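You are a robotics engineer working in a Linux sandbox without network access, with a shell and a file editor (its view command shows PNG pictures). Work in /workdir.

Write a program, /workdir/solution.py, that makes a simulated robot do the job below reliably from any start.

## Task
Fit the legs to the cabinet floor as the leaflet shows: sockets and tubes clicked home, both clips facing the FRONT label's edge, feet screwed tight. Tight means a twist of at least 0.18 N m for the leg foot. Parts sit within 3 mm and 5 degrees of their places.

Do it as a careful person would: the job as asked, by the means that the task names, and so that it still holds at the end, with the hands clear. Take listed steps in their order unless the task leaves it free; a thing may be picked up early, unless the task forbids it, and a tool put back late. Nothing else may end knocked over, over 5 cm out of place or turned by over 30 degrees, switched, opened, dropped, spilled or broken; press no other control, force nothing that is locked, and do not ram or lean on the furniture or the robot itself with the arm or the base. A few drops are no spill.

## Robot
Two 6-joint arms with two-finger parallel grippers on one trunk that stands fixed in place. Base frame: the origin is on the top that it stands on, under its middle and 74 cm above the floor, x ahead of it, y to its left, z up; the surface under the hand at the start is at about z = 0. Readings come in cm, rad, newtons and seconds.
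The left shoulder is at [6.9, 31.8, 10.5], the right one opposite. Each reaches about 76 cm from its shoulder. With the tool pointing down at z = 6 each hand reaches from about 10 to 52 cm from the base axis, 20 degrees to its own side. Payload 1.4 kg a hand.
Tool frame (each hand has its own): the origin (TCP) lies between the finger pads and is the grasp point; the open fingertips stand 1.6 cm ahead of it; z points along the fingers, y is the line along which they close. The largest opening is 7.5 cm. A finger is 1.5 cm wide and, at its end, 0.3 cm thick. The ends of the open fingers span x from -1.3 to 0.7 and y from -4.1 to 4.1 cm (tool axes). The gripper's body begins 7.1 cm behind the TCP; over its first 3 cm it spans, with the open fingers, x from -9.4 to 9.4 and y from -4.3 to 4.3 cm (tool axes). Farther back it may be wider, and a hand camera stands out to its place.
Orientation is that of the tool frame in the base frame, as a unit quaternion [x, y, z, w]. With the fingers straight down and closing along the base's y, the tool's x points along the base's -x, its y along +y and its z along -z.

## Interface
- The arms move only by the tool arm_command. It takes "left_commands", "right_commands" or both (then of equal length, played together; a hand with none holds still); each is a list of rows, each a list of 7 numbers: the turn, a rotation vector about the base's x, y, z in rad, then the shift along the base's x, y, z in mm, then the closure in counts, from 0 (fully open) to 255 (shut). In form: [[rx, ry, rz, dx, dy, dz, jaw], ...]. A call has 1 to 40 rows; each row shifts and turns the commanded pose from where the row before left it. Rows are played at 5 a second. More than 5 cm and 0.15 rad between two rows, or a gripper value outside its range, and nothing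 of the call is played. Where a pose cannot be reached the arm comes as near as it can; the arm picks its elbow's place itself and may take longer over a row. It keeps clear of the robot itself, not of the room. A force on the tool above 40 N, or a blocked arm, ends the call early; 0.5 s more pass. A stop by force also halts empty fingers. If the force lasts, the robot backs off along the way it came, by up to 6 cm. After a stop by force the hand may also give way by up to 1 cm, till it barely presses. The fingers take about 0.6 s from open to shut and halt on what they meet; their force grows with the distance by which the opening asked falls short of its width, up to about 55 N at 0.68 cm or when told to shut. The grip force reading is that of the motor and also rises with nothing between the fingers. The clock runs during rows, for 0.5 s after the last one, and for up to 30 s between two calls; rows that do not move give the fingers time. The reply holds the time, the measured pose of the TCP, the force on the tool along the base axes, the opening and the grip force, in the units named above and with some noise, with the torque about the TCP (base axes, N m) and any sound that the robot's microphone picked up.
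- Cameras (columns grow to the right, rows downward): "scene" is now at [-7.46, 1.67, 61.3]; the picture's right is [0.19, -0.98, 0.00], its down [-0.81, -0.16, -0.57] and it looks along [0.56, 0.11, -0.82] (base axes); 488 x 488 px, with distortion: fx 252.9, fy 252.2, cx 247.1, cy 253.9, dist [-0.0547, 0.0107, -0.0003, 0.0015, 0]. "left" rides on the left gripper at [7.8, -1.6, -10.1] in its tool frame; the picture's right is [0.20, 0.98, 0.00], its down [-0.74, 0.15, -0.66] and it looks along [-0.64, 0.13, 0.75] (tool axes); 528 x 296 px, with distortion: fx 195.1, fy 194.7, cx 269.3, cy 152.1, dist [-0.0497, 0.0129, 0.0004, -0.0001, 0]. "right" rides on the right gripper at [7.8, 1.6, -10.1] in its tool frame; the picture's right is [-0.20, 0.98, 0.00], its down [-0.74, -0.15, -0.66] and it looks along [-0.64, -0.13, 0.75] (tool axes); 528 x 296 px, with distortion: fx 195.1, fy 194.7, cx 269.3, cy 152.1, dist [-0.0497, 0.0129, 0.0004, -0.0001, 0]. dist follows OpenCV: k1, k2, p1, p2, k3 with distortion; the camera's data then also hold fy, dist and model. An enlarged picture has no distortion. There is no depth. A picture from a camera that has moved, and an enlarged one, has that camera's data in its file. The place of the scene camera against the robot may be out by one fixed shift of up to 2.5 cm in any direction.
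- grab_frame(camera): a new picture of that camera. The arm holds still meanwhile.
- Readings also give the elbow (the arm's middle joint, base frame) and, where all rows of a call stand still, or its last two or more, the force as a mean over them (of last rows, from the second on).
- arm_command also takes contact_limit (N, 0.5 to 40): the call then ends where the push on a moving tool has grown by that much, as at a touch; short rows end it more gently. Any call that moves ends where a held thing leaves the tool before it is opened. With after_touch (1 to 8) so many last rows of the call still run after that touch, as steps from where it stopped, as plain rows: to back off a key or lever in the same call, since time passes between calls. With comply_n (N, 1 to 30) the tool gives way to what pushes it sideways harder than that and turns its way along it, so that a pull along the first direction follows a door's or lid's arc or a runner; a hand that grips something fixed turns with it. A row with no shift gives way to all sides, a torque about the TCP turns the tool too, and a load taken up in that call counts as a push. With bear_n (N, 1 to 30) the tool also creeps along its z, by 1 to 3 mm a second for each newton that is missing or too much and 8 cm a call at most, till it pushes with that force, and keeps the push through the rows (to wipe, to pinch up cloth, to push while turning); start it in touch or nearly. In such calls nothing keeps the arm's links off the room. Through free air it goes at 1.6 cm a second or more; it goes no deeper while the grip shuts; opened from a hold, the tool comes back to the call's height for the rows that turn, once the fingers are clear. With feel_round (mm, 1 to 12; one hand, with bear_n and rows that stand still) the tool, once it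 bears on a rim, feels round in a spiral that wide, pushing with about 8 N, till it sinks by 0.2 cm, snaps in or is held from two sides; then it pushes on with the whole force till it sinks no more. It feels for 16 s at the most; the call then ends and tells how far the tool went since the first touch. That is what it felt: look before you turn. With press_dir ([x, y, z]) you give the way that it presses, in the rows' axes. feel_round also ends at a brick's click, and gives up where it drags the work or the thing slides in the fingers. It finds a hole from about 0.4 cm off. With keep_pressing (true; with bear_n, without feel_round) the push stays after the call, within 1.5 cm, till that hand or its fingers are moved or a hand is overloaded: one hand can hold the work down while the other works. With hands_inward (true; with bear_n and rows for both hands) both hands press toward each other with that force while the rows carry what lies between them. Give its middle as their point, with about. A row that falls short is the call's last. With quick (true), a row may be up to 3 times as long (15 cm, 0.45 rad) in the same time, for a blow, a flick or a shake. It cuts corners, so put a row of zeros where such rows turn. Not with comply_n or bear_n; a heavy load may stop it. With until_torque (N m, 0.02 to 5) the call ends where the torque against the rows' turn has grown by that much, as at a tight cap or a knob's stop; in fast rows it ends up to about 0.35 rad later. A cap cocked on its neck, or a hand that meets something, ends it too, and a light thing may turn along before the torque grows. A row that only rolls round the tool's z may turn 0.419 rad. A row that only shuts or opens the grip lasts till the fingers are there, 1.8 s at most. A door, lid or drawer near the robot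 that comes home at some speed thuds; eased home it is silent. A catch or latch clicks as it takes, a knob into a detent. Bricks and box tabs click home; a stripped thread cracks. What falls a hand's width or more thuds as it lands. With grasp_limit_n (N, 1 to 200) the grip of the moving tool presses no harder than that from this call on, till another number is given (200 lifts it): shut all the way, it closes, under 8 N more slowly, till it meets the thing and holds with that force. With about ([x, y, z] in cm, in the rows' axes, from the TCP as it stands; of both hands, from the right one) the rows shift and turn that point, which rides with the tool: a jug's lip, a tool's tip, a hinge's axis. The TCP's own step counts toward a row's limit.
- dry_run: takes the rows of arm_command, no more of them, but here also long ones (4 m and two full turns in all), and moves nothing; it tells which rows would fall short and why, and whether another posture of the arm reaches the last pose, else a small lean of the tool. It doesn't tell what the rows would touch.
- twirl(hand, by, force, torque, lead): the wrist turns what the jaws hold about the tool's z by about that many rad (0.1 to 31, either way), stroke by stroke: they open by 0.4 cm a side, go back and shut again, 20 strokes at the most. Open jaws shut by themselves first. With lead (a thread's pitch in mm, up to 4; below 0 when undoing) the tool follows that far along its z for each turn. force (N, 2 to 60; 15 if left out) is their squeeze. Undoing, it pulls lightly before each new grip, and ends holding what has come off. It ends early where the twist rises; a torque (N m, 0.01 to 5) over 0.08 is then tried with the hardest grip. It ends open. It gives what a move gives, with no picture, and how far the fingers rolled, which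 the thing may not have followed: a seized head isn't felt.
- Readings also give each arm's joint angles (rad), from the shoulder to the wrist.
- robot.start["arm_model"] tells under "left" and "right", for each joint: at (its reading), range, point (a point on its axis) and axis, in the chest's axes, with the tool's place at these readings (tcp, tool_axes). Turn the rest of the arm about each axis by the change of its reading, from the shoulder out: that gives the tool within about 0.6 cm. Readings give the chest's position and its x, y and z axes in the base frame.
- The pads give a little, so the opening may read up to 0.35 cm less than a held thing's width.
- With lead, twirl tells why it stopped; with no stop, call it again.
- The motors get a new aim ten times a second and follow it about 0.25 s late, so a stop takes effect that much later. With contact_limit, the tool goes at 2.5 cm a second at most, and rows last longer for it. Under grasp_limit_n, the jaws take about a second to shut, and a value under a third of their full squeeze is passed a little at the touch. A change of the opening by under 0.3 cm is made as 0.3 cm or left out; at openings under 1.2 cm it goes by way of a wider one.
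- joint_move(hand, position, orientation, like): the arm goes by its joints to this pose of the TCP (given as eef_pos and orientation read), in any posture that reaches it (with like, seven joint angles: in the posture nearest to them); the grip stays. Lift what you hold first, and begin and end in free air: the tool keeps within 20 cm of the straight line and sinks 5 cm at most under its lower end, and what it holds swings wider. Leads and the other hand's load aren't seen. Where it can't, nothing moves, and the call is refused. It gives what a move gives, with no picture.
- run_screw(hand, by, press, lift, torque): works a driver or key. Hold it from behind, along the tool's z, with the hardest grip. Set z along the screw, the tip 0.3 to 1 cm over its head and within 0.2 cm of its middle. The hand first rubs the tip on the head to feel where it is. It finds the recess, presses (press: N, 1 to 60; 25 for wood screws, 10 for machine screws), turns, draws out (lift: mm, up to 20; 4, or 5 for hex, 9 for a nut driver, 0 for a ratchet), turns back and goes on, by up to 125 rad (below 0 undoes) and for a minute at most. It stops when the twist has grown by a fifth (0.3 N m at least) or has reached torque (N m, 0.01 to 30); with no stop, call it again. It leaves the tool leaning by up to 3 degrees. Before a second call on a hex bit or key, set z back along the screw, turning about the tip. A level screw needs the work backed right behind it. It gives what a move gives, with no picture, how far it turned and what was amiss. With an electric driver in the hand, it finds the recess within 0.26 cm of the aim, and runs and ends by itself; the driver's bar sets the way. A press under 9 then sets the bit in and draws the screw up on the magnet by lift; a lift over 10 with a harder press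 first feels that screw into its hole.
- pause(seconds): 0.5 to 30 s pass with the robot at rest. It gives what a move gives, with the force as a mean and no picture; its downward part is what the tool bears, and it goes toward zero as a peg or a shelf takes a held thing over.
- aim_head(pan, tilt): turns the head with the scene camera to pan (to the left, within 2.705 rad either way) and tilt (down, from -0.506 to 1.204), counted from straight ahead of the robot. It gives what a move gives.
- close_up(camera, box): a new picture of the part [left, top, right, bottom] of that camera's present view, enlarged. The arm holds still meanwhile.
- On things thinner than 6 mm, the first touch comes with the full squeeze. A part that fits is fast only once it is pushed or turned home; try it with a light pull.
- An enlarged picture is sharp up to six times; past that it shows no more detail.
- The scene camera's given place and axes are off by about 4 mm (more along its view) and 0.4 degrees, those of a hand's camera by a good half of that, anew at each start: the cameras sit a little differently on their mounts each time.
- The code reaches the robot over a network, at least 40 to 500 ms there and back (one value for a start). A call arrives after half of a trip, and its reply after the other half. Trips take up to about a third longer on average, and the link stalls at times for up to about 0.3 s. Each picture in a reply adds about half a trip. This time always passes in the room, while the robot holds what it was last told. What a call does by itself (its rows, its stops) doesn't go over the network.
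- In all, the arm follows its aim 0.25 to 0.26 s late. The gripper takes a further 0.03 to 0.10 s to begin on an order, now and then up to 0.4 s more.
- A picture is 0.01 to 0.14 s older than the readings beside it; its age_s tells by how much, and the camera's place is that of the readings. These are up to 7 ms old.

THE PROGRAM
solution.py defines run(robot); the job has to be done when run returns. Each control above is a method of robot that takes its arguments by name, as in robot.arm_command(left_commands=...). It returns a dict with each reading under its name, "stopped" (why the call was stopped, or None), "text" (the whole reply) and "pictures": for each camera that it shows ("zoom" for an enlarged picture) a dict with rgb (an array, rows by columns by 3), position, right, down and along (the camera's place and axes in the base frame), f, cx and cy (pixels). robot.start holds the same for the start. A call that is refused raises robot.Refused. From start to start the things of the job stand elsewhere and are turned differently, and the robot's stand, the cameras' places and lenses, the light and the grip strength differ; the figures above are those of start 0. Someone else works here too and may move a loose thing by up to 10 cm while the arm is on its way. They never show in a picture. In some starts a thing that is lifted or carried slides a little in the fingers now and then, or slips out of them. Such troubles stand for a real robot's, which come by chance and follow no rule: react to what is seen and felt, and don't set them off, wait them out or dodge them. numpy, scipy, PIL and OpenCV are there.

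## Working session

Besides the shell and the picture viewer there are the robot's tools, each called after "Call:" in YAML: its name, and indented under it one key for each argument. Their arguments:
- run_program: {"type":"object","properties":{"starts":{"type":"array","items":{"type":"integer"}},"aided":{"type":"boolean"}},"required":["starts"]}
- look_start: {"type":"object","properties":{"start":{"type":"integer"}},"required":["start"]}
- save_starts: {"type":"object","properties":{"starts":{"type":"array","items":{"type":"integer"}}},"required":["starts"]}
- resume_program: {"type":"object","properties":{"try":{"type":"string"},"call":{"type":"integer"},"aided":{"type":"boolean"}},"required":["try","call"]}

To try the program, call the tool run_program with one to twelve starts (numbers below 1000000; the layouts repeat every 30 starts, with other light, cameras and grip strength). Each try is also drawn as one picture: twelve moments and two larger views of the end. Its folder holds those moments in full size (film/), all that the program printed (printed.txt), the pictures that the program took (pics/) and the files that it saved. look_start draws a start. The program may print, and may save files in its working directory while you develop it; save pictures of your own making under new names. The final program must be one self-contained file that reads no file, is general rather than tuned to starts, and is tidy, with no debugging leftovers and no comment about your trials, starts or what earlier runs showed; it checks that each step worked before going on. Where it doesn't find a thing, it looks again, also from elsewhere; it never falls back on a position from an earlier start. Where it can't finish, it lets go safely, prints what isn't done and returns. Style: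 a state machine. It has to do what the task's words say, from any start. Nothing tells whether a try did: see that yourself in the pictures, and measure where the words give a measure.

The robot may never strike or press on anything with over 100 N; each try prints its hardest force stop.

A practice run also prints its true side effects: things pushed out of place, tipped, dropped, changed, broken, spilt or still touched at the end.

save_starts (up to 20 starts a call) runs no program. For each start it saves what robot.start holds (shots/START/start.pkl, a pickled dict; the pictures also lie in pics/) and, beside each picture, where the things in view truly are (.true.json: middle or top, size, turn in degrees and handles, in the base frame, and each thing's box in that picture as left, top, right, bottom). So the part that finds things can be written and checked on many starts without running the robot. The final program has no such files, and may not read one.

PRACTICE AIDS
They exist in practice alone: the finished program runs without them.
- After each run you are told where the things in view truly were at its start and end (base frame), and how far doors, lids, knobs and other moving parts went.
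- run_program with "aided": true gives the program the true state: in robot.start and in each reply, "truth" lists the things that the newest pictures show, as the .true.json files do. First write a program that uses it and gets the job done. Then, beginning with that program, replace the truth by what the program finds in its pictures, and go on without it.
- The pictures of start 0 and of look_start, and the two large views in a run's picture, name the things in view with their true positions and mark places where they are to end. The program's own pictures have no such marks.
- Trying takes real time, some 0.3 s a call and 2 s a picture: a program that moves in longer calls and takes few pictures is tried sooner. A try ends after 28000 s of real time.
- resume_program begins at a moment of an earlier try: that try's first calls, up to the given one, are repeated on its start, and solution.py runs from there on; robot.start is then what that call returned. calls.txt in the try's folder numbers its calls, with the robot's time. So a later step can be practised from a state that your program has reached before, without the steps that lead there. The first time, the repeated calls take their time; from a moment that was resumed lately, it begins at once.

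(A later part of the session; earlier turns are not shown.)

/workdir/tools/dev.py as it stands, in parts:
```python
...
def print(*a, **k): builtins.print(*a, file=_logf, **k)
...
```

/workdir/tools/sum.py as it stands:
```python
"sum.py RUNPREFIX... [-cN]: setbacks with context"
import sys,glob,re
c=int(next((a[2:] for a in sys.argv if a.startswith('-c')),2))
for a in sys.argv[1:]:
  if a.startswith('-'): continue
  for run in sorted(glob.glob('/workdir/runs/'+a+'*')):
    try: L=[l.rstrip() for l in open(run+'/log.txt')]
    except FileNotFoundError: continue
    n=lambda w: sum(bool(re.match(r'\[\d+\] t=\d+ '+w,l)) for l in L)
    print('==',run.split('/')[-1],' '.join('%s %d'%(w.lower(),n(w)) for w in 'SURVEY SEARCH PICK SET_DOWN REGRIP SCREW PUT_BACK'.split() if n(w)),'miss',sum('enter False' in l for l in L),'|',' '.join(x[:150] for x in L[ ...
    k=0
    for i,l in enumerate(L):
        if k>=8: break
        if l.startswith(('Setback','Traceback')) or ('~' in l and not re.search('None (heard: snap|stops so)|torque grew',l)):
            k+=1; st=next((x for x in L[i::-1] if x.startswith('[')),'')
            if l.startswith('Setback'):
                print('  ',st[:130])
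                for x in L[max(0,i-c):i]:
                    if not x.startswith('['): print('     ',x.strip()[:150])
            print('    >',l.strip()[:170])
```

Call:
run_program:
  starts: [38,39,46,47,60,61,63,64,65,66,67,71]
  aided: true

```text
start 38: the program ran to its end; ended at 1129 s after 595 calls; force stops 0; side effects: none; picture: runs/040_start38/film.png
truly, at the start (base frame, cm): cabinet floor middle [32.0, -19.0, 1.1], turned -90.0 degrees; toe kick clip middle [52.8, 9.5, 0.9], turned -60.0 degrees; toe kick clip middle [57.7, 19.0, 0.9], turned -112.0 degrees; leg socket middle [26.4, 8.7, 1.9], turned -125.0 degrees; leg tube middle [19.0, -44.4, 4.4], turned -99.0 degrees; leg foot middle [12.1, -52.1, 2.3], turned -39.0 degrees; leg socket middle [25.8, 21.1, 1.9], turned -126.0 degrees; leg tube middle [27.5, -45.1, 4.4], turned -105.0 degrees; leg foot middle [53.6, -58.1, 2.3], turned 124.0 degrees; leg socket middle [35.6, 10.6, 1.9], turned -104.0 degrees; leg tube middle [38.4, -46.6, 4.4], turned -90.0 degrees; leg foot middle [39.0, -54.0, 3.3], turned -90.0 degrees; leg socket middle [34.8, 20.8, 1.9], turned -98.0 degrees; leg tube middle [49.8, -47.4, 4.4], turned -120.0 degrees; leg foot middle [47.9, -68.8, 2.3], turned -81.0 degrees; foot holder middle [34.5, -58.5, 1.1], turned -90.0 degrees
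truly, at the end (base frame, cm): cabinet floor middle [32.0, -19.0, 1.1], turned -90.0 degrees; toe kick clip middle [23.7, -4.5, 7.7], turned -90.0 degrees; toe kick clip middle [23.7, -33.5, 7.7], turned -89.0 degrees; leg socket middle [40.0, -33.5, 3.0], turned 175.0 degrees; leg tube middle [24.5, -33.5, 6.8], turned -85.0 degrees; leg foot middle [24.5, -33.5, 10.9], turned 20.0 degrees; leg socket middle [40.0, -4.5, 3.0], turned 93.0 degrees; leg tube middle [40.0, -33.5, 6.8], turned -75.0 degrees; leg foot middle [40.0, -33.5, 10.9], turned 153.0 degrees; leg socket middle [24.5, -33.5, 3.0], turned 31.0 degrees; leg tube middle [24.5, -4.5, 6.8], turned 0.0 degrees; leg foot middle [24.5, -4.5, 10.9], turned 0.0 degrees; leg socket middle [24.5, -4.5, 3.0], turned -144.0 degrees; leg tube middle [40.0, -4.5, 6.8], turned -17.0 degrees; leg foot middle [40.0, -4.5, 10.9], turned -6.0 degrees; foot holder middle [34.5, -58.5, 1.1], turned -90.0 degrees
t=1122 setbacks 0 fast 14

start 39: the program ran to its end; ended at 1176 s after 590 calls; force stops 0; side effects: none; picture: runs/040_start39/film.png
truly, at the start (base frame, cm): cabinet floor middle [32.0, -14.0, 1.1], turned -90.0 degrees; toe kick clip middle [45.4, 14.1, 0.9], turned -55.0 degrees; toe kick clip middle [55.6, 19.0, 0.9], turned -125.0 degrees; leg socket middle [22.3, 13.8, 1.9], turned -121.0 degrees; leg tube middle [26.2, -41.9, 4.4], turned -90.0 degrees; leg socket middle [24.2, 29.7, 1.9], turned -121.0 degrees; leg tube middle [32.3, -41.4, 4.4], turned -94.0 degrees; leg foot middle [26.6, -57.7, 3.3], turned -98.0 degrees; leg socket middle [34.7, 14.8, 1.9], turned -12.0 degrees; leg tube middle [39.0, -40.8, 4.4], turned -90.0 degrees; leg foot middle [45.8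, -62.1, 2.3], turned 55.0 degrees; leg socket middle [33.9, 28.3, 1.9], turned 70.0 degrees; leg tube middle [49.4, -40.4, 4.4], turned -81.0 degrees; leg foot middle [45.2, -51.7, 2.3], turned 66.0 degrees; foot holder middle [31.6, -53.9, 1.1], turned -98.0 degrees; leg leaflet middle [58.8, -12.8, 13.3], turned -92.0 degrees
truly, at the end (base frame, cm): cabinet floor middle [31.9, -14.0, 1.1], turned -90.0 degrees; toe kick clip middle [23.7, 0.6, 7.7], turned -90.0 degrees; toe kick clip middle [23.7, -28.5, 7.7], turned -90.0 degrees; leg socket middle [40.0, -28.5, 3.0], turned -180.0 degrees; leg tube middle [24.5, -28.5, 6.8], turned -17.0 degrees; leg foot middle [24.5, -28.5, 10.9], turned 110.0 degrees; leg socket middle [24.4, 0.5, 3.0], turned 133.0 degrees; leg tube middle [24.4, 0.5, 6.8], turned -5.0 degrees; leg foot middle [40.0, -28.5, 10.9], turned -39.0 degrees; leg socket middle [24.5, -28.5, 3.0], turned 135.0 degrees; leg tube middle [40.0, -28.5, 6.8], turned -77.0 degrees; leg foot middle [39.9, 0.5, 10.9], turned 130.0 degrees; leg socket middle [39.9, 0.5, 3.0], turned 24.0 degrees; leg tube middle [39.9, 0.5, 6.8], turned 8.0 degrees; leg foot middle [24.4, 0.5, 10.9], turned 156.0 degrees; foot holder middle [31.6, -53.9, 1.1], turned -98.0 degrees
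t=1168 setbacks 0 fast 14

start 46: the program ran to its end; ended at 1350 s after 751 calls; force stops 0; side effects: none; picture: runs/040_start46/film.png
truly, at the start (base frame, cm): cabinet floor middle [27.0, -19.0, 1.1], turned -90.0 degrees; toe kick clip middle [35.5, 9.9, 0.9], turned -68.0 degrees; toe kick clip middle [49.1, 12.2, 0.9], turned 179.0 degrees; leg socket middle [13.7, 11.6, 1.9], turned -77.0 degrees; leg tube middle [15.8, -45.5, 4.4], turned -110.0 degrees; leg foot middle [51.7, -49.2, 2.3], turned -85.0 degrees; leg socket middle [18.5, 22.4, 1.9], turned -90.0 degrees; leg tube middle [22.9, -46.1, 4.4], turned -94.0 degrees; leg foot middle [17.5, -66.3, 2.3], turned 80.0 degrees; leg socket middle [24.0, 8.2, 1.9], turned -70.0 degrees; leg tube middle [32.9, -46.8, 2.1], turned 140.0 degrees; leg foot middle [50.5, -58.5, 2.3], turned 15.0 degrees; leg socket middle [29.7, 18.8, 1.9], turned -108.0 degrees; leg tube middle [41.7, -49.2, 4.4], turned -104.0 degrees; foot holder middle [29.5, -58.5, 1.1], turned -90.0 degrees; leg leaflet middle [54.0, -18.3, 13.3], turned -91.0 degrees
truly, at the end (base frame, cm): cabinet floor middle [26.9, -19.0, 1.1], turned -90.0 degrees; toe kick clip middle [18.7, -33.5, 7.7], turned -91.0 degrees; toe kick clip middle [18.7, -4.5, 7.7], turned -91.0 degrees; leg socket middle [19.4, -33.5, 3.0], turned 58.0 degrees; leg tube middle [34.9, -33.5, 6.8], turned -65.0 degrees; leg foot middle [19.4, -33.5, 10.9], turned -116.0 degrees; leg socket middle [19.4, -4.5, 3.0], turned -105.0 degrees; leg tube middle [19.4, -33.5, 6.8], turned -25.0 degrees; leg foot middle [19.4, -4.5, 10.9], turned -144.0 degrees; leg socket middle [34.9, -33.5, 3.0], turned -147.0 degrees; leg tube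 middle [34.9, -4.5, 6.8], turned 45.0 degrees; leg foot middle [34.9, -4.5, 10.9], turned 87.0 degrees; leg socket middle [34.9, -4.5, 3.0], turned -120.0 degrees; leg tube middle [19.4, -4.5, 6.8], turned -13.0 degrees; leg foot middle [34.9, -33.5, 10.9], turned 95.0 degrees; foot holder middle [29.5, -58.5, 1.1], turned -90.0 degrees
t=1344 setbacks 4 fast 14

start 47: the program ran to its end; ended at 994 s after 613 calls; force stops 0; side effects: none; picture: runs/040_start47/film.png
truly, at the start (base frame, cm): cabinet floor middle [32.0, -19.0, 1.1], turned -90.0 degrees; toe kick clip middle [51.1, 9.0, 0.9], turned -36.0 degrees; toe kick clip middle [44.3, 21.0, 0.9], turned -120.0 degrees; leg socket middle [23.9, 9.7, 1.9], turned -85.0 degrees; leg tube middle [21.2, -48.8, 4.4], turned -92.0 degrees; leg foot middle [55.8, -52.4, 2.3], turned 1.0 degrees; leg socket middle [21.9, 18.3, 1.9], turned -68.0 degrees; leg tube middle [30.3, -45.7, 2.1], turned 80.0 degrees; leg foot middle [15.2, -59.7, 2.3], turned 35.0 degrees; leg socket middle [32.8, 6.8, 1.9], turned -61.0 degrees; leg tube middle [38.8, -45.8, 4.4], turned -62.0 degrees; leg foot middle [22.0, -71.2, 2.3], turned -18.0 degrees; leg socket middle [34.4, 20.4, 1.9], turned 158.0 degrees; leg tube middle [53.9, -44.6, 4.4], turned -90.0 degrees; leg foot middle [39.8, -72.5, 2.3], turned -111.0 degrees; foot holder middle [34.5, -58.5, 1.1], turned -90.0 degrees
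truly, at the end (base frame, cm): cabinet floor middle [31.9, -19.0, 1.1], turned -90.0 degrees; toe kick clip middle [23.7, -4.5, 7.7], turned -90.0 degrees; toe kick clip middle [23.6, -33.5, 7.7], turned -90.0 degrees; leg socket middle [40.0, -33.5, 3.0], turned -161.0 degrees; leg tube middle [40.0, -33.5, 6.8], turned -48.0 degrees; leg foot middle [39.9, -4.5, 10.9], turned 60.0 degrees; leg socket middle [39.9, -4.5, 3.0], turned 155.0 degrees; leg tube middle [39.9, -4.5, 6.8], turned -172.0 degrees; leg foot middle [40.0, -33.5, 10.9], turned 110.0 degrees; leg socket middle [24.5, -33.5, 3.0], turned 178.0 degrees; leg tube middle [24.5, -33.5, 6.8], turned -4.0 degrees; leg foot middle [24.4, -4.5, 10.9], turned 115.0 degrees; leg socket middle [24.4, -4.5, 3.0], turned 155.0 degrees; leg tube middle [24.4, -4.5, 6.8], turned -16.0 degrees; leg foot middle [24.5, -33.5, 10.9], turned -98.0 degrees; foot holder middle [34.5, -58.5, 1.1], turned -90.0 degrees
t=990 setbacks 0 fast 14

start 60: the program ran to its end; ended at 986 s after 605 calls; force stops 0; side effects: none; picture: runs/040_start60/film.png
truly, at the start (base frame, cm): cabinet floor middle [32.0, 21.0, 1.1], turned -90.0 degrees; toe kick clip middle [51.9, 47.6, 0.9], turned -55.0 degrees; toe kick clip middle [54.1, 59.2, 0.9], turned 138.0 degrees; leg socket middle [19.4, 50.9, 1.9], turned 71.0 degrees; leg tube middle [14.5, 5.3, 2.1], turned 108.0 degrees; leg foot middle [26.4, -33.5, 2.3], turned 7.0 degrees; leg socket middle [27.1, 64.6, 1.9], turned -88.0 degrees; leg tube middle [32.5, -7.3, 4.4], turned -105.0 degrees; leg foot middle [11.2, -13.7, 2.3], turned 25.0 degrees; leg socket middle [32.8, 47.3, 1.9], turned -88.0 degrees; leg tube middle [39.4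, -4.9, 4.4], turned -99.0 degrees; leg foot middle [53.2, -10.2, 2.3], turned 92.0 degrees; leg socket middle [30.7, 55.7, 1.9], turned -69.0 degrees; leg tube middle [45.8, -4.8, 4.4], turned -89.0 degrees; leg foot middle [54.5, -21.9, 2.3], turned 148.0 degrees; foot holder middle [34.5, -18.5, 1.1], turned -90.0 degrees
truly, at the end (base frame, cm): cabinet floor middle [31.9, 21.0, 1.1], turned -90.0 degrees; toe kick clip middle [23.7, 6.5, 7.7], turned -90.0 degrees; toe kick clip middle [23.7, 35.5, 7.7], turned -90.0 degrees; leg socket middle [24.5, 6.5, 3.0], turned 11.0 degrees; leg tube middle [40.0, 6.5, 6.8], turned 150.0 degrees; leg foot middle [24.5, 6.5, 10.9], turned 99.0 degrees; leg socket middle [40.0, 6.5, 3.0], turned -178.0 degrees; leg tube middle [24.4, 35.5, 6.8], turned -90.0 degrees; leg foot middle [24.4, 35.5, 10.9], turned 115.0 degrees; leg socket middle [39.9, 35.5, 3.0], turned -58.0 degrees; leg tube middle [39.9, 35.5, 6.8], turned -10.0 degrees; leg foot middle [39.9, 35.5, 10.9], turned 138.0 degrees; leg socket middle [24.4, 35.5, 3.0], turned -143.0 degrees; leg tube middle [24.5, 6.5, 6.8], turned -103.0 degrees; leg foot middle [40.0, 6.5, 10.9], turned 177.0 degrees; polishing cloth middle [12.6, -70.1, 0.0], its own corners [[-4.0, -55.4, 0.1], [-2.1, -85.6, 0.1], [28.2, -84.3, 0.1], [26.3, -54.1, 0.1]], 100% lying open
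t=981 setbacks 0 fast 14

start 61: the program ran to its end; ended at 1122 s after 564 calls; force stops 0; side effects: none; picture: runs/040_start61/film.png
truly, at the start (base frame, cm): cabinet floor middle [32.0, -19.0, 1.1], turned -90.0 degrees; toe kick clip middle [42.4, 10.3, 0.9], turned 61.0 degrees; toe kick clip middle [53.5, 19.7, 0.9], turned -142.0 degrees; leg socket middle [15.9, 11.9, 1.9], turned 129.0 degrees; leg tube middle [24.1, -47.1, 4.4], turned -77.0 degrees; leg foot middle [18.2, -64.0, 2.3], turned 167.0 degrees; leg socket middle [19.9, 23.3, 1.9], turned -104.0 degrees; leg tube middle [32.4, -45.6, 4.4], turned -110.0 degrees; leg foot middle [38.6, -73.5, 2.3], turned 11.0 degrees; leg socket middle [27.1, 9.1, 1.9], turned -85.0 degrees; leg tube middle [39.5, -47.2, 4.4], turned -90.0 degrees; leg foot middle [57.5, -56.6, 2.3], turned -163.0 degrees; leg socket middle [30.2, 21.9, 1.9], turned -117.0 degrees; leg tube middle [51.8, -45.4, 4.4], turned -80.0 degrees; leg foot middle [8.7, -44.2, 2.3], turned -53.0 degrees; foot holder middle [34.5, -58.5, 1.1], turned -90.0 degrees
truly, at the end (base frame, cm): cabinet floor middle [31.9, -19.0, 1.1], turned -90.0 degrees; toe kick clip middle [23.7, -33.5, 7.7], turned -90.0 degrees; toe kick clip middle [23.7, -4.5, 7.7], turned -90.0 degrees; leg socket middle [24.4, -33.5, 3.0], turned -6.0 degrees; leg tube middle [24.4, -33.5, 6.8], turned -3.0 degrees; leg foot middle [24.4, -4.5, 10.9], turned -58.0 degrees; leg socket middle [40.0, -4.5, 3.0], turned 166.0 degrees; leg tube middle [24.4, -4.5, 6.8], turned -19.0 degrees; leg foot middle [24.4, -33.5, 10.9], turned 25.0 degrees; leg socket middle [39.9, -33.5, 3.0], turned -159.0 degrees; leg tube middle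 [39.9, -33.5, 6.8], turned -75.0 degrees; leg foot middle [40.0, -4.5, 10.9], turned -103.0 degrees; leg socket middle [24.5, -4.5, 3.0], turned -118.0 degrees; leg tube middle [40.0, -4.5, 6.8], turned -5.0 degrees; leg foot middle [39.9, -33.5, 10.9], turned -39.0 degrees; foot holder middle [34.5, -58.5, 1.1], turned -90.0 degrees
t=1115 setbacks 0 fast 14

start 63: the program ran to its end; ended at 1136 s after 602 calls; force stops 0; side effects: none; picture: runs/040_start63/film.png
truly, at the start (base frame, cm): cabinet floor middle [32.0, -19.0, 1.1], turned -90.0 degrees; toe kick clip middle [44.4, 10.1, 0.9], turned 40.0 degrees; toe kick clip middle [53.9, 18.0, 0.9], turned -170.0 degrees; leg socket middle [18.5, 8.4, 1.9], turned -102.0 degrees; leg tube middle [24.8, -45.8, 4.4], turned -86.0 degrees; leg foot middle [10.5, -47.8, 2.3], turned 24.0 degrees; leg socket middle [24.2, 18.6, 1.9], turned -157.0 degrees; leg tube middle [32.6, -44.6, 4.4], turned -97.0 degrees; leg foot middle [50.6, -57.8, 2.3], turned 69.0 degrees; leg socket middle [30.0, 9.1, 1.9], turned -90.0 degrees; leg tube middle [39.0, -45.7, 4.4], turned -87.0 degrees; leg foot middle [22.6, -63.9, 2.3], turned 124.0 degrees; leg socket middle [36.1, 18.7, 1.9], turned -90.0 degrees; leg tube middle [50.8, -45.9, 2.1], turned 100.0 degrees; leg foot middle [50.2, -69.9, 2.3], turned 161.0 degrees; foot holder middle [34.5, -58.5, 1.1], turned -90.0 degrees
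truly, at the end (base frame, cm): cabinet floor middle [31.9, -19.0, 1.1], turned -90.0 degrees; toe kick clip middle [23.7, -33.5, 7.7], turned -90.0 degrees; toe kick clip middle [23.6, -4.5, 7.7], turned -90.0 degrees; leg socket middle [24.5, -33.5, 3.0], turned 167.0 degrees; leg tube middle [40.0, -33.5, 6.8], turned -55.0 degrees; leg foot middle [24.5, -33.5, 10.9], turned 129.0 degrees; leg socket middle [39.9, -4.5, 3.0], turned 67.0 degrees; leg tube middle [24.5, -33.5, 6.8], turned -38.0 degrees; leg foot middle [40.0, -33.5, 10.9], turned 100.0 degrees; leg socket middle [40.0, -33.5, 3.0], turned -150.0 degrees; leg tube middle [24.4, -4.5, 6.8], turned -12.0 degrees; leg foot middle [24.4, -4.5, 10.9], turned -115.0 degrees; leg socket middle [24.4, -4.5, 3.0], turned -135.0 degrees; leg tube middle [39.9, -4.5, 6.8], turned 126.0 degrees; leg foot middle [39.9, -4.5, 10.9], turned -123.0 degrees; foot holder middle [34.5, -58.5, 1.1], turned -90.0 degrees
t=1129 setbacks 0 fast 14

start 64: the program ran to its end; ended at 1132 s after 658 calls; force stops 0; side effects: none; picture: runs/040_start64/film.png
truly, at the start (base frame, cm): cabinet floor middle [32.0, -19.0, 1.1], turned -90.0 degrees; toe kick clip middle [50.2, 9.2, 0.9], turned -54.0 degrees; toe kick clip middle [43.3, 19.6, 0.9], turned -168.0 degrees; leg socket middle [21.3, 10.0, 1.9], turned -82.0 degrees; leg tube middle [21.8, -45.5, 2.1], turned 116.0 degrees; leg foot middle [16.7, -57.5, 2.3], turned -114.0 degrees; leg socket middle [25.1, 21.9, 1.9], turned -91.0 degrees; leg tube middle [30.9, -45.1, 4.4], turned -86.0 degrees; leg foot middle [50.8, -56.9, 2.3], turned 10.0 degrees; leg socket middle [34.3, 9.8, 1.9], turned 99.0 degrees; leg tube middle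 [39.0, -45.6, 4.4], turned -77.0 degrees; leg foot middle [12.4, -68.4, 2.3], turned -75.0 degrees; leg socket middle [33.1, 21.8, 1.9], turned 102.0 degrees; leg tube middle [47.8, -46.0, 2.1], turned -170.0 degrees; leg foot middle [39.9, -73.6, 2.3], turned -50.0 degrees; foot holder middle [34.5, -58.5, 1.1], turned -90.0 degrees
truly, at the end (base frame, cm): cabinet floor middle [31.9, -19.0, 1.1], turned -90.0 degrees; toe kick clip middle [23.6, -4.5, 7.7], turned -90.0 degrees; toe kick clip middle [23.7, -33.5, 7.7], turned -91.0 degrees; leg socket middle [39.9, -33.5, 3.0], turned -157.0 degrees; leg tube middle [39.9, -4.5, 6.8], turned -14.0 degrees; leg foot middle [24.4, -33.5, 10.9], turned -55.0 degrees; leg socket middle [39.9, -4.5, 3.0], turned 133.0 degrees; leg tube middle [39.9, -33.5, 6.8], turned -56.0 degrees; leg foot middle [39.9, -4.5, 10.9], turned 84.0 degrees; leg socket middle [24.4, -33.5, 3.0], turned 84.0 degrees; leg tube middle [24.4, -4.5, 6.8], turned -3.0 degrees; leg foot middle [24.4, -4.5, 10.9], turned 59.0 degrees; leg socket middle [24.4, -4.5, 3.0], turned 56.0 degrees; leg tube middle [24.4, -33.5, 6.8], turned -101.0 degrees; leg foot middle [39.9, -33.5, 10.9], turned -6.0 degrees; foot holder middle [34.5, -58.5, 1.1], turned -90.0 degrees
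t=1126 setbacks 0 fast 14

start 65: the program ran to its end; ended at 1073 s after 606 calls; force stops 0; side effects: none; picture: runs/040_start65/film.png
truly, at the start (base frame, cm): cabinet floor middle [32.0, -19.0, 1.1], turned -90.0 degrees; toe kick clip middle [44.4, 11.4, 0.9], turned -35.0 degrees; toe kick clip middle [49.3, 21.2, 0.9], turned -65.0 degrees; leg socket middle [24.5, 7.8, 1.9], turned -97.0 degrees; leg tube middle [16.8, -45.4, 4.4], turned -101.0 degrees; leg foot middle [58.0, -46.1, 2.3], turned -97.0 degrees; leg socket middle [14.8, 14.1, 1.9], turned -83.0 degrees; leg tube middle [31.5, -45.7, 4.4], turned -94.0 degrees; leg foot middle [9.6, -54.9, 2.3], turned -157.0 degrees; leg socket middle [35.0, 10.9, 1.9], turned -96.0 degrees; leg tube middle [38.6, -46.8, 2.1], turned 137.0 degrees; leg foot middle [18.7, -71.5, 2.3], turned 71.0 degrees; leg socket middle [24.2, 20.3, 1.9], turned -76.0 degrees; leg tube middle [47.0, -48.3, 4.4], turned -75.0 degrees; leg foot middle [50.5, -66.8, 2.3], turned -150.0 degrees; foot holder middle [34.5, -58.5, 1.1], turned -90.0 degrees
truly, at the end (base frame, cm): cabinet floor middle [31.8, -19.0, 1.1], turned -90.0 degrees; toe kick clip middle [23.6, -33.5, 7.7], turned -90.0 degrees; toe kick clip middle [23.5, -4.5, 7.7], turned -90.0 degrees; leg socket middle [39.8, -33.5, 3.0], turned -171.0 degrees; leg tube middle [24.3, -4.5, 6.8], turned 6.0 degrees; leg foot middle [24.3, -4.5, 10.9], turned -21.0 degrees; leg socket middle [24.3, -33.5, 3.0], turned 139.0 degrees; leg tube middle [39.8, -33.5, 6.8], turned -64.0 degrees; leg foot middle [39.8, -33.5, 10.9], turned -81.0 degrees; leg socket middle [24.3, -4.5, 3.0], turned -125.0 degrees; leg tube middle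 [24.3, -33.5, 6.8], turned 134.0 degrees; leg foot middle [24.3, -33.5, 10.9], turned 131.0 degrees; leg socket middle [39.8, -4.5, 3.0], turned 149.0 degrees; leg tube middle [39.8, -4.5, 6.8], turned -44.0 degrees; leg foot middle [39.8, -4.5, 10.9], turned -74.0 degrees; foot holder middle [34.5, -58.5, 1.1], turned -90.0 degrees
t=1068 setbacks 0 fast 14

start 66: the program ran to its end; ended at 1041 s after 605 calls; force stops 0; side effects: none; picture: runs/040_start66/film.png
truly, at the start (base frame, cm): cabinet floor middle [32.0, -19.0, 1.1], turned -90.0 degrees; toe kick clip middle [45.4, 9.1, 0.9], turned -55.0 degrees; toe kick clip middle [54.3, 11.3, 0.9], turned 89.0 degrees; leg socket middle [20.1, 11.2, 1.9], turned -82.0 degrees; leg tube middle [22.6, -45.3, 4.4], turned -86.0 degrees; leg foot middle [20.9, -52.4, 2.3], turned 18.0 degrees; leg socket middle [21.9, 23.0, 1.9], turned -67.0 degrees; leg tube middle [30.8, -44.7, 4.4], turned -99.0 degrees; leg foot middle [53.7, -53.7, 2.3], turned 24.0 degrees; leg socket middle [36.4, 8.2, 1.9], turned -102.0 degrees; leg tube middle [37.2, -47.3, 4.4], turned -93.0 degrees; leg foot middle [12.1, -62.9, 2.3], turned 64.0 degrees; leg socket middle [35.4, 17.0, 1.9], turned -67.0 degrees; leg tube middle [49.5, -44.3, 4.4], turned -72.0 degrees; leg foot middle [58.1, -63.4, 2.3], turned 135.0 degrees; foot holder middle [34.5, -58.5, 1.1], turned -90.0 degrees
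truly, at the end (base frame, cm): cabinet floor middle [32.0, -19.0, 1.1], turned -90.0 degrees; toe kick clip middle [23.7, -4.5, 7.7], turned -90.0 degrees; toe kick clip middle [23.7, -33.5, 7.7], turned -90.0 degrees; leg socket middle [40.0, -33.5, 3.0], turned -157.0 degrees; leg tube middle [24.4, -4.5, 6.8], turned 5.0 degrees; leg foot middle [24.4, -4.5, 10.9], turned 123.0 degrees; leg socket middle [39.9, -4.5, 3.0], turned 36.0 degrees; leg tube middle [40.0, -33.5, 6.8], turned -69.0 degrees; leg foot middle [40.0, -33.5, 10.9], turned 40.0 degrees; leg socket middle [24.5, -33.5, 3.0], turned 153.0 degrees; leg tube middle [24.5, -33.5, 6.8], turned -34.0 degrees; leg foot middle [24.5, -33.5, 10.9], turned 124.0 degrees; leg socket middle [24.4, -4.5, 3.0], turned -98.0 degrees; leg tube middle [39.9, -4.5, 6.8], turned 17.0 degrees; leg foot middle [39.9, -4.5, 10.9], turned -167.0 degrees; foot holder middle [34.5, -58.5, 1.1], turned -90.0 degrees
t=1035 setbacks 1 fast 14

start 67: the program ran to its end; ended at 1211 s after 652 calls; force stops 0; side effects: none; picture: runs/040_start67/film.png
truly, at the start (base frame, cm): cabinet floor middle [27.0, -19.0, 1.1], turned -90.0 degrees; toe kick clip middle [46.6, 9.1, 0.9], turned -44.0 degrees; toe kick clip middle [38.9, 25.0, 0.9], turned -131.0 degrees; leg socket middle [18.2, 11.1, 1.9], turned -82.0 degrees; leg tube middle [20.2, -46.5, 4.4], turned -89.0 degrees; leg socket middle [13.1, 19.3, 1.9], turned 78.0 degrees; leg tube middle [27.6, -47.9, 4.4], turned -90.0 degrees; leg foot middle [11.9, -50.7, 2.3], turned -79.0 degrees; leg socket middle [31.3, 9.0, 1.9], turned -96.0 degrees; leg tube middle [35.3, -45.2, 4.4], turned -91.0 degrees; leg foot middle [1.1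, -57.1, 2.3], turned -17.0 degrees; leg socket middle [26.6, 25.4, 1.9], turned 149.0 degrees; leg tube middle [41.0, -45.8, 4.4], turned -90.0 degrees; leg foot middle [42.5, -54.0, 2.3], turned -118.0 degrees; foot holder middle [29.5, -58.5, 1.1], turned -90.0 degrees; leg leaflet middle [54.6, -23.3, 13.3], turned -89.0 degrees
truly, at the end (base frame, cm): cabinet floor middle [26.9, -19.0, 1.1], turned -90.0 degrees; toe kick clip middle [18.7, -4.5, 7.7], turned -90.0 degrees; toe kick clip middle [18.7, -33.5, 7.7], turned -92.0 degrees; leg socket middle [19.4, -33.5, 3.0], turned -22.0 degrees; leg tube middle [19.4, -33.5, 6.8], turned -15.0 degrees; leg foot middle [34.9, -4.5, 10.9], turned 124.0 degrees; leg socket middle [19.4, -4.5, 3.0], turned 92.0 degrees; leg tube middle [19.4, -4.5, 6.8], turned 15.0 degrees; leg foot middle [34.9, -33.5, 10.9], turned -5.0 degrees; leg socket middle [34.9, -33.5, 3.0], turned -156.0 degrees; leg tube middle [34.9, -33.5, 6.8], turned -77.0 degrees; leg foot middle [19.4, -4.5, 10.9], turned 147.0 degrees; leg socket middle [34.9, -4.5, 3.0], turned 103.0 degrees; leg tube middle [34.9, -4.5, 6.8], turned -15.0 degrees; leg foot middle [19.4, -33.5, 10.9], turned -134.0 degrees; foot holder middle [29.5, -58.5, 1.1], turned -90.0 degrees
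t=1205 setbacks 1 fast 14

start 71: the program ran to its end; ended at 1125 s after 609 calls; force stops 0; side effects: none; picture: runs/040_start71/film.png
truly, at the start (base frame, cm): cabinet floor middle [32.0, -19.0, 1.1], turned -90.0 degrees; toe kick clip middle [47.8, 11.3, 0.9], turned -85.0 degrees; toe kick clip middle [56.3, 18.6, 0.9], turned -134.0 degrees; leg socket middle [13.8, 8.9, 1.9], turned -127.0 degrees; leg tube middle [25.9, -46.5, 4.4], turned -85.0 degrees; leg foot middle [11.0, -44.5, 2.3], turned -48.0 degrees; leg socket middle [24.3, 13.1, 1.9], turned -102.0 degrees; leg tube middle [32.5, -46.5, 4.4], turned -84.0 degrees; leg foot middle [12.1, -64.0, 2.3], turned 135.0 degrees; leg socket middle [33.4, 10.7, 1.9], turned 40.0 degrees; leg tube middle [39.0, -45.8, 4.4], turned -90.0 degrees; leg foot middle [36.3, -71.1, 2.3], turned 58.0 degrees; leg socket middle [31.5, 23.2, 1.9], turned -96.0 degrees; leg tube middle [49.0, -46.4, 2.1], turned 67.0 degrees; leg foot middle [49.5, -62.8, 2.3], turned 81.0 degrees; foot holder middle [34.5, -58.5, 1.1], turned -90.0 degrees
truly, at the end (base frame, cm): cabinet floor middle [31.9, -19.0, 1.1], turned -90.0 degrees; toe kick clip middle [23.6, -4.4, 7.7], turned -90.0 degrees; toe kick clip middle [23.7, -33.5, 7.7], turned -90.0 degrees; leg socket middle [39.9, -33.5, 3.0], turned 145.0 degrees; leg tube middle [39.9, -33.5, 6.8], turned -53.0 degrees; leg foot middle [24.4, -4.5, 10.9], turned 28.0 degrees; leg socket middle [39.9, -4.5, 3.0], turned -131.0 degrees; leg tube middle [24.4, -4.5, 6.8], turned -7.0 degrees; leg foot middle [39.9, -33.5, 10.9], turned -147.0 degrees; leg socket middle [24.4, -33.5, 3.0], turned 26.0 degrees; leg tube middle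 [24.4, -33.5, 6.8], turned -29.0 degrees; leg foot middle [24.4, -33.5, 10.9], turned 103.0 degrees; leg socket middle [24.4, -4.5, 3.0], turned -96.0 degrees; leg tube middle [39.9, -4.5, 6.8], turned 113.0 degrees; leg foot middle [39.9, -4.5, 10.9], turned 157.0 degrees; foot holder middle [34.5, -58.5, 1.1], turned -90.0 degrees
t=1118 setbacks 0 fast 14
```

```bash
cd /workdir; python3 tools/sum.py 040 -c4
```

```text
== 040_start38 survey 1 pick 15 set_down 1 screw 4 miss 0 | Done: all four legs are fitted. END t=1122 setbacks 0 cpu 109
== 040_start39 survey 1 pick 17 set_down 2 screw 4 miss 0 | Done: all four legs are fitted. END t=1168 setbacks 0 cpu 122
== 040_start46 survey 3 pick 18 set_down 2 regrip 3 screw 4 miss 0 | Done: all four legs are fitted. END t=1344 setbacks 4 cpu 191
   [133] t=236 ALIGN
      held m0.77 n495 [ 0.  0. -0.  0. -0. -0.] (1) f033
      site m0.81 n576 [-2.3  1.6  1.9 -0.4 -3.1  0.4] (1) f034 o0.85/441
      held m0.77 n495 [-0. -0. -0. -0.  0. -0.] (1) f035
      site m0.78 n572 [-1.6  0.5 -0.3 -0.3  0.4  0.3] (1) f036 o0.79/442
    > Setback: the socket could not be brought over its seat
   [151] t=252 ALIGN
      held m0.77 n495 [-0.  0.  0.  0.  0. -0.] (1) f041
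      site m0.86 n566 [-2.   1.1  1.9 -0.4 -3.3  0.5] (1) f042 o0.92/439
      held m0.77 n495 [-0. -0. -0. -0. -0. -0.] (1) f043
      site m0.78 n573 [-1.1  0.8  0.5 -0.2  0.4  0.3] (1) f044 o0.79/441
    > Setback: the socket could not be brought over its seat
    > ~ 206 318.6 arm_command stopped in row 5 (right hand): the held thing left the tool; the commanded pose is now the measured one stopped in row 5 (right hand): the held th
   [199] t=307 PICK right the back left tube at [ 23.9 -45.9   4.4] tilt 0 grasp 10 w3.4 tool 10 stand None
      settle [-1.1  0.2 -1.3  0.3  0.4  0. ]
      settle [-0.2 -1.6  0.4 -0.1 -0.1 -0.5]
      grip F[2.7, -2.4, 4.3] M[0.03, 0.02, 0.06] w3.26
      ~ 206 318.6 arm_command stopped in row 5 (right hand): the held thing left the tool; the commanded pose is now the measured one stopped in row 5 (righ
    > Setback: the right arm was stopped: stopped in row 5 (right hand): the held thing left the tool; the commanded pose is now the measured one
   [360] t=581 PICK right the front right tube at [ 24.  -18.    4.1] tilt 84 grasp 36 w3.4 tool 48 stand None
      part m0.79 n271 [ 2.  13.5 -0.5  0.2  0.3  0.9] (1) f069
      settle [ 0.4 -1.5  7.4 -1.1 -0.7  0.3]
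      settle [-0.2 -4.   9.1 -2.2 -0.6  0.4]
    > Setback: the right hand did not get down to the tube
== 040_start47 survey 1 pick 16 set_down 2 regrip 1 screw 4 miss 0 | Done: all four legs are fitted. END t=990 setbacks 0 cpu 114
== 040_start60 survey 1 pick 15 set_down 1 regrip 1 screw 4 miss 3 | Done: all four legs are fitted. END t=981 setbacks 0 cpu 91
== 040_start61 survey 1 pick 15 set_down 1 screw 4 miss 0 | Done: all four legs are fitted. END t=1115 setbacks 0 cpu 102
    > ~ 353 631.6 arm_command None right hand out of reach, approached as far as the arm can: row 1 (row 1: the arm can't take that pose from this posture; short by 0.0 cm and 
== 040_start63 survey 1 pick 18 set_down 2 regrip 1 screw 4 miss 0 | Done: all four legs are fitted. END t=1129 setbacks 0 cpu 123
== 040_start64 survey 1 pick 19 set_down 3 regrip 2 screw 4 miss 0 | Done: all four legs are fitted. END t=1126 setbacks 0 cpu 142
    > ~ resync after follow 22 518 [-0.   -0.03  0.04 -0.03  0.   -0.  ]
== 040_start65 survey 1 pick 17 set_down 2 regrip 1 screw 4 miss 0 | Done: all four legs are fitted. END t=1068 setbacks 0 cpu 123
== 040_start66 survey 2 pick 16 set_down 1 screw 4 miss 0 | Done: all four legs are fitted. END t=1035 setbacks 1 cpu 118
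   [316] t=477 PICK right the back left foot at [ 58.1 -63.1   2.3] tilt 0 grasp 44 w5.2 tool 44 stand None
      part m0.70 n297 [ 5.2 -2.5 -0.4 -0.9  0.2 -0. ] (1) f057
      settle [-1.1 -1.2 -2.9  0.   0.2 -0.1]
      settle [ 3.2  0.2  5.9 -0.3 -0.6  0.2]
    > Setback: the right hand did not get down to the foot
== 040_start67 survey 2 search 2 pick 16 set_down 1 screw 4 miss 0 | Done: all four legs are fitted. END t=1205 setbacks 1 cpu 154
   [64] t=119 PICK left the back left socket at [26.5 25.5  1.8] tilt 0 grasp 10 w4.3 tool 10 stand None
      board [ 26.5  -18.83   2.  ] -0.005 leaflet [ 44.72 -23.32   0.  ] holder [ 28.78 -58.23   2.2 ]
      [('clip', 46.4, 9.1, 0, 0.84), ('tube', 34.5, -45.1, 0, 0.82), ('tube', 19.5, -46.3, 0, 0.82), ('tube', 26.8, -47.7, 0, 0.8), ('clip', 38.8, 25.1, 0, 
      part m0.05 n444 [20.3 14.6  5.8 -0.  -0.  -0. ] (1) f019
    > Setback: the socket is no longer at [26.5 25.5  1.8]
== 040_start71 survey 1 pick 16 set_down 2 regrip 1 screw 4 miss 0 | Done: all four legs are fitted. END t=1118 setbacks 0 cpu 112
```

```bash
cd /workdir; sed -n '/^\[133\]/,/^\[19[0-9]\]/p' runs/040_start46/log.txt | cut -c1-170 | head -70; echo; sed -n '/^\[316\]/,/^\[34[0-9]\]/p' runs/040_start66/log.txt | cut -c1-190 | head -30; grep -n -A8 'CALIBRATE' runs/040_start46/log.txt | cut -c1-150 | head -5; grep -B4 'TAKE_STOCK' runs/040_start46/log.txt | head -5
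```

```text
[133] t=236 ALIGN 
     held m0.75 n500 [ 1.1 -1.1 -1.1  0.3 -0.2  0. ] (1) f029
     site m0.87 n582 [-1.4  0.3  0.6 -0.1 -3.4  0. ] (1) f030 o0.92/457
     held m0.77 n495 [ 0. -0. -0.  0.  0. -0.] (1) f031
     site m0.77 n567 [-1.7  1.6 -0.4  0.1  0.3  0.2] (1) f032 o0.79/437
     held m0.77 n495 [ 0.  0. -0.  0. -0. -0.] (1) f033
     site m0.81 n576 [-2.3  1.6  1.9 -0.4 -3.1  0.4] (1) f034 o0.85/441
     held m0.77 n495 [-0. -0. -0. -0.  0. -0.] (1) f035
     site m0.78 n572 [-1.6  0.5 -0.3 -0.3  0.4  0.3] (1) f036 o0.79/442
Setback: the socket could not be brought over its seat
[149] t=249 RECOVER 
      truth [('floor', 27.0, -19.0, 1.1, 0), ('clip', 35.5, 9.9, 0.9, 0), ('socket', 19.3, -33.5, 5.0, 4), ('tube', 15.8, -45.5, 4.4, 0), ('foot', 51.7, -49.2, 2.3, 0), (
[150] t=251 CARRY 
[151] t=252 ALIGN 
     held m0.76 n495 [ 0.  0.  0.  0. -0. -0.] (1) f037
     site m0.86 n585 [-1.3  0.9  0.3  0.2 -3.1  0.2] (1) f038 o0.92/461
     held m0.76 n495 [-0. -0. -0. -0.  0. -0.] (1) f039
     site m0.77 n559 [-1.1  0.4  0.1 -0.1  0.3 -0. ] (1) f040 o0.78/442
     held m0.77 n495 [-0.  0.  0.  0.  0. -0.] (1) f041
     site m0.86 n566 [-2.   1.1  1.9 -0.4 -3.3  0.5] (1) f042 o0.92/439
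     held m0.77 n495 [-0. -0. -0. -0. -0. -0.] (1) f043
     site m0.78 n573 [-1.1  0.8  0.5 -0.2  0.4  0.3] (1) f044 o0.79/441
Setback: the socket could not be brought over its seat
[167] t=266 RECOVER 
      truth [('floor', 27.0, -19.0, 1.1, 0), ('clip', 35.5, 9.9, 0.9, 0), ('socket', 19.3, -33.4, 4.9, 4), ('tube', 15.8, -45.5, 4.4, 0), ('foot', 51.7, -49.2, 2.3, 0), (
[168] t=267 CARRY 
[169] t=272 ALIGN 
     held m0.80 n495 [ 0.  -0.  -0.  -0.1 -0.   0. ] (1) f045
     site m0.83 n469 [-4.5 -1.  -0.1 -0.5  0.8  0. ] (1) f046 o0.94/144
     held m0.82 n495 [-0.  0.  0.  0.  0.  0.] (1) f047
     site m0.82 n463 [-4.7 -2.2  0.3 -0.6  1.1 -0.1] (1) f048 o0.92/126
[177] t=279 INSERT true off [ 1.  0. 18.] thought [-1.5 -0.5 17.9] yaw 58.0
     enter True [ 0.2  0.4  0.8  0.  -0.2 -0.2] F[0.7, -1.2, 2.6] M[0.1, 0.02, 0.05] w4.18
     exert (0.0,) [-0.6 -0.  -0.4  0.1  0.1 -0.2] F[0.9, 0.0, 0.1] M[0.01, -0.02, -0.01] w4.18
[185] t=289 REGRIP the front right socket
     site m0.83 n382 [-5.3 -0.7  0.5  0.   1.3 -0. ] (1) f049 o0.95/144
     seated m0.80 n584 [ 0.7  0.7  0.2  0.   0.4 -0. ] (3) f050
     settle [-1.7 -0.2  1.1  0.1  0.2  0.1]
     settle [ 0.3 -1.5  1.9 -0.4  0.  -0.3]
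     grip F[1.3, 1.1, 13.2] M[-1.33, 0.09, -0.02] w4.1
[194] t=300 PRESS 

[316] t=477 PICK right the back left foot at [ 58.1 -63.1   2.3] tilt 0 grasp 44 w5.2 tool 44 stand None
     part m0.70 n297 [ 5.2 -2.5 -0.4 -0.9  0.2 -0. ] (1) f057
     settle [-1.1 -1.2 -2.9  0.   0.2 -0.1]
     settle [ 3.2  0.2  5.9 -0.3 -0.6  0.2]
Setback: the right hand did not get down to the foot
[323] t=490 RECOVER 
      truth [('floor', 32.0, -19.0, 1.1, 0), ('clip', 23.7, -4.4, 7.7, 0), ('clip', 23.7, -33.5, 7.7, 0), ('socket', 40.0, -33.5, 3.0, 0), ('tube', 24.5, -4.5, 6.8, 0), ('foot', 20.9, -52.4,
[325] t=493 SURVEY 
[351] t=515 TAKE_STOCK 
     board [ 32.42 -18.96   2.  ] -0.002 leaflet [ 49.78 -17.79  -0.  ] holder [ 34.99 -58.31   2.2 ]
      [('foot', 58.1, -63.1, 0, 0.65), ('foot', 53.7, -53.4, 0, 0.64), ('foot', 21.3, -52.2, 0, 0.63), ('foot', 12.5, -62.7, 0, 0.57)] cpu 18.8
[351] t=515 PICK right the back left foot at [ 58.1 -63.1   2.3] tilt 0 grasp 44 w5.2 tool 44 stand None
     part m0.74 n291 [ 6.1 -2.7  0.9 -0.9 -0.   0. ] (1) f058
     settle [ 0.6 -1.6  3.3 -0.4 -0.5 -0. ]
     settle [ 0.3 -1.4 -1.9 -0.1  0.2 -0.1]
     grip F[-1.5, -0.4, 0.5] M[-0.07, -0.12, 0.1] w5.18
[363] t=552 CARRY 
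[364] t=556 ALIGN 
     held m0.71 n345 [-3.   0.1 -3.1 -2.3 -0.5  2.2] (1) f059
     site m0.69 n306 [-1.1  4.4  0.8  0.4  0.2  0. ] (1) f060 o0.00/1
     held m0.70 n341 [ 0.1 -0.  -0.  -0.1  0.   0.1] (1) f061
     site m0.67 n415 [-0.7  4.2  1.7  0.3  0.4 -0.1] (1) f062 o0.96/30
[372] t=565 INSERT true off [-2. -1. 33.] thought [-0.7 -2.2 26.7] yaw -167.0
     enter True [-0.6  0.7 15.4 -0.1 -0.   0.2] F[5.3, 3.3, 0.6] M[-0.01, 0.14, -0.02] w5.18
     bear (2.0,) [ 0.4 -0.6 -0.  -0.1  0.1 -0.1] F[-1.2, -0.7, 6.5] M[-0.14, 0.11, 0.01] w5.18
     exert (0.0,) [-0.4  0.4  0.8  0.  -0.1  0. ] F[0.1, -0.2, 1.9] M[0.04, -0.02, 0.05] w5.18
[384] t=580 SCREW the back left foot
     site m0.69 n1062 [-2.1  3.4  0.9  0.2  0.4  0.1] (1) f063 o0.92/115
     seated m0.78 n356 [ 0.2  0.   8.8 -0.6 -0.1  0. ] (3) f064
     settle [ 0.4  0.4 -3.2 -0.2 -0.1  0.1]
4:[32] t=25 CALIBRATE 
5-     add m0.93 n226 [-2.  -0.9 -0.7 -0.   0.1 -0. ] (1) f003
6-     add m0.91 n204 [ 1.3  1.  -1.1  0.1 -0.2  0. ] (1) f004
7-     add m0.91 n218 [ 1.   1.4  0.3 -0.  -0.2  0.1] (1) f005
8-     add m0.91 n199 [-0.5  2.1  0.2  0.  -0.   0.1] (1) f006
     add m0.93 n261 [-0.4  2.3 -0.   0.3 -0.1  0.1] (1) f018
      left [-0.88  0.57 -0.1  -3.49 -2.03  1.64] [-0.01  0.24  0.03]
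      right [-0.69  0.01  0.05 -1.97 -1.15  1.93] [ 0.09 -0.07  0.3 ]
      head [ 1.93 -0.59  0.22] rms 0.62
[61] t=85 TAKE_STOCK 
```

```bash
cd /workdir/runs/040_start46; python3 -c "
import cv2,numpy as np
a=[cv2.imread(f) for f in ['f030_site.png','f032_site.png','f034_site.png']]
print([x.shape for x in a])
cv2.imwrite('/tmp/v.png',cv2.resize(np.vstack(a),None,fx=1.3,fy=1.3))"; sed -n '/^\[12[0-9]\]/,/^\[133\]/p' log.txt | cut -c1-170; sed -n 133,150p calls.txt | cut -c1-200
```

```text
[(296, 1056, 3), (296, 1056, 3), (296, 1056, 3)]
[120] t=209 PRESS 
     exert (20,) [-1.2  0.8 -0.2  0.2  0.4 -0.1] F[1.1, 0.1, 19.2] M[0.07, 0.05, 0.01] w4.1
     exert (28,) [-3.4  2.  -3.5  0.3  1.1  0.1] F[1.6, -0.9, 24.2] M[0.06, -0.09, -0.03] w4.1
      ~ 123 212.8 arm_command None heard: snap
     exert (35,) [-3.4  1.7 -5.5  0.5  1.4 -0. ] F[0.9, 0.7, 32.1] M[-0.2, 0.02, 0.06] w4.1
     exert (0.0,) [ 0.5  1.5  0.4  0.2 -0.1  0.1] F[0.9, 0.2, 0.2] M[-0.3, 0.15, 0.06] w4.1
[126] t=218 PICK right the front right socket at [15.2 11.6  1.8] tilt 0 grasp 0 w4.3 tool 0 stand None
     part m0.70 n474 [-7.9  5.5  5.9  0.8  0.4  0. ] (1) f028
     settle [-0.8  0.2  2.6  0.4  0.  -0.3]
     settle [-0.8 -0.1 -1.  -0.   0.1  0.1]
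     grip F[0.2, 0.9, 4.5] M[-0.03, 0.01, -0.06] w4.18
[132] t=231 CARRY 
[133] t=236 ALIGN 
133 235.6 s arm_command
134 235.8 s close_up
135 236.2 s grab_frame
136 236.6 s close_up
137 239.2 s arm_command
138 239.4 s close_up
139 239.8 s grab_frame
140 240.1 s close_up
141 242.4 s arm_command
142 242.6 s close_up
143 243.0 s grab_frame
144 243.3 s close_up
145 245.7 s arm_command
146 245.9 s close_up
147 246.3 s grab_frame
148 246.7 s close_up
149 249.0 s arm_command
150 250.7 s arm_command
```

View /tmp/v.png

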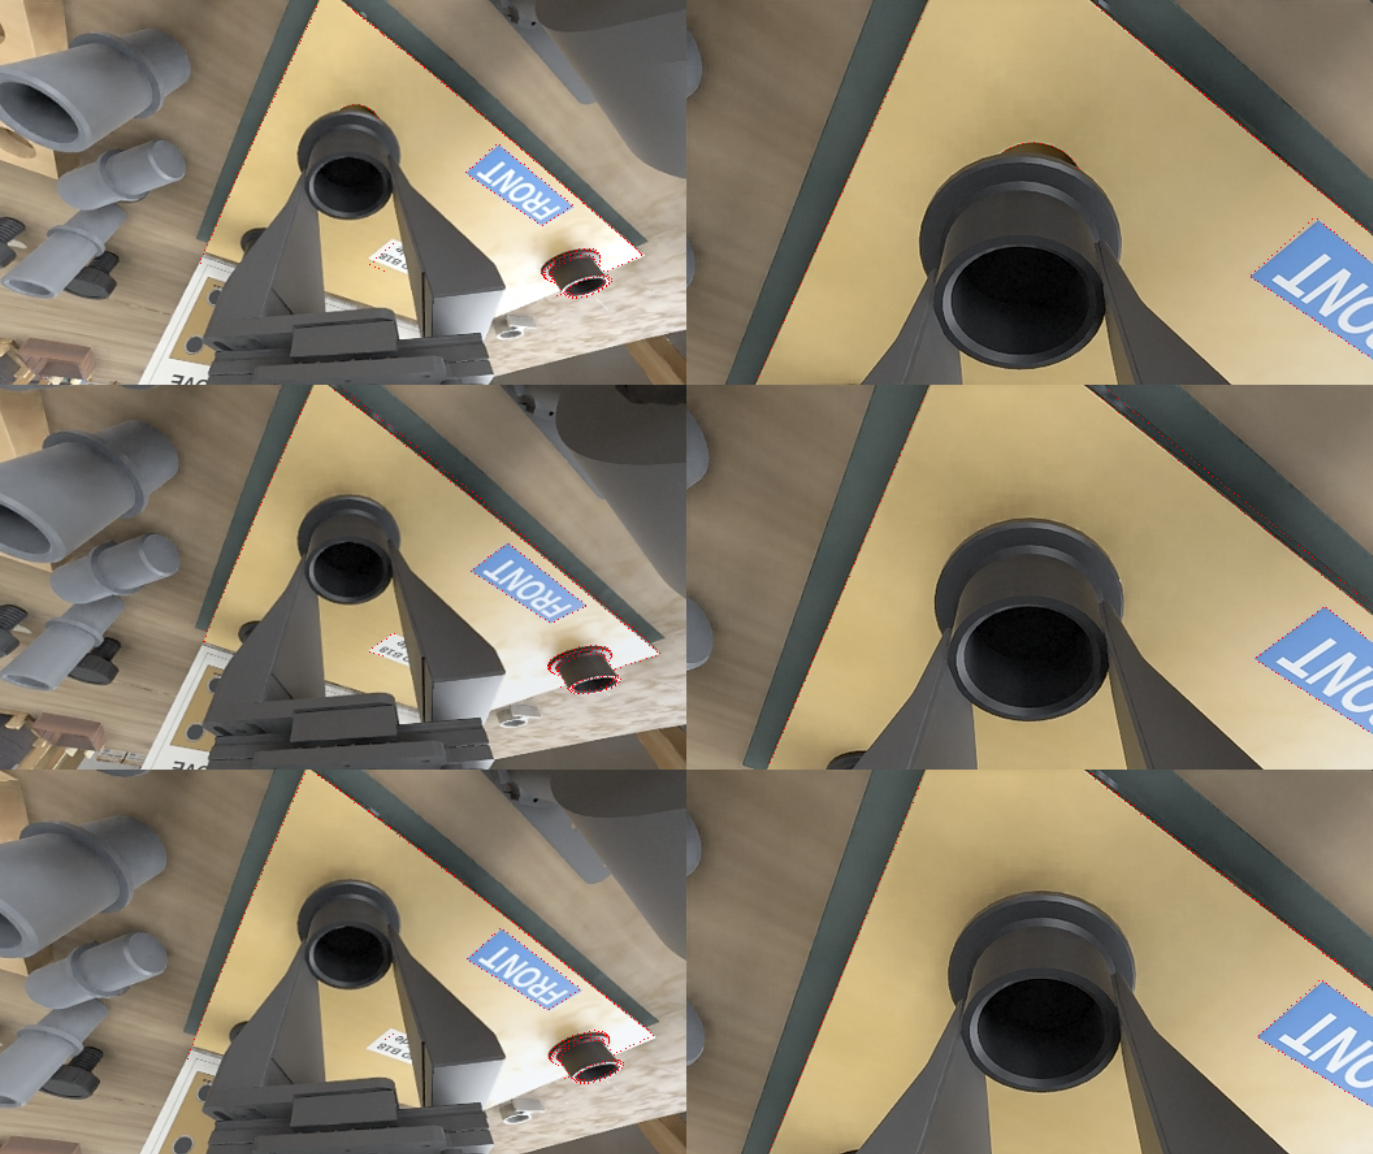

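```bash
cd /workdir/runs; python3 -c "
import cv2,numpy as np
a=[cv2.imread(f) for f in ['040_start46/f010_add.png','040_start38/f012_add.png','040_start61/f016_add.png','040_start67/f008_add.png']]
print([x.shape for x in a])
a=[cv2.resize(x,(792,444)) for x in a]
cv2.imwrite('/tmp/v.png',np.vstack([np.hstack(a[:2]),np.hstack(a[2:])]))"; ls 040_start46/pics | head -50 | tr '\n' ' '
```

```text
[(296, 528, 3), (296, 528, 3), (296, 528, 3), (296, 528, 3)]
000_left.json 000_left.png 000_right.json 000_right.png 000_scene.json 000_scene.png 001_scene.json 001_scene.png 002_left.json 002_left.png 003_right.json 003_right.png 017_scene.json 017_scene.png 018_zoom.json 018_zoom.png 020_scene.json 020_scene.png 021_zoom.json 021_zoom.png 022_zoom.json 022_zoom.png 024_scene.json 024_scene.png 025_zoom.json 025_zoom.png 026_zoom.json 026_zoom.png 028_scene.json 028_scene.png 029_zoom.json 029_zoom.png 030_zoom.json 030_zoom.png 032_scene.json 032_scene.png 033_zoom.json 033_zoom.png 034_zoom.json 034_zoom.png 039_left.json 039_left.png 041_left.json 041_left.png 044_left.json 044_left.png 047_left.json 047_left.png 049_left.json 049_left.png 
```

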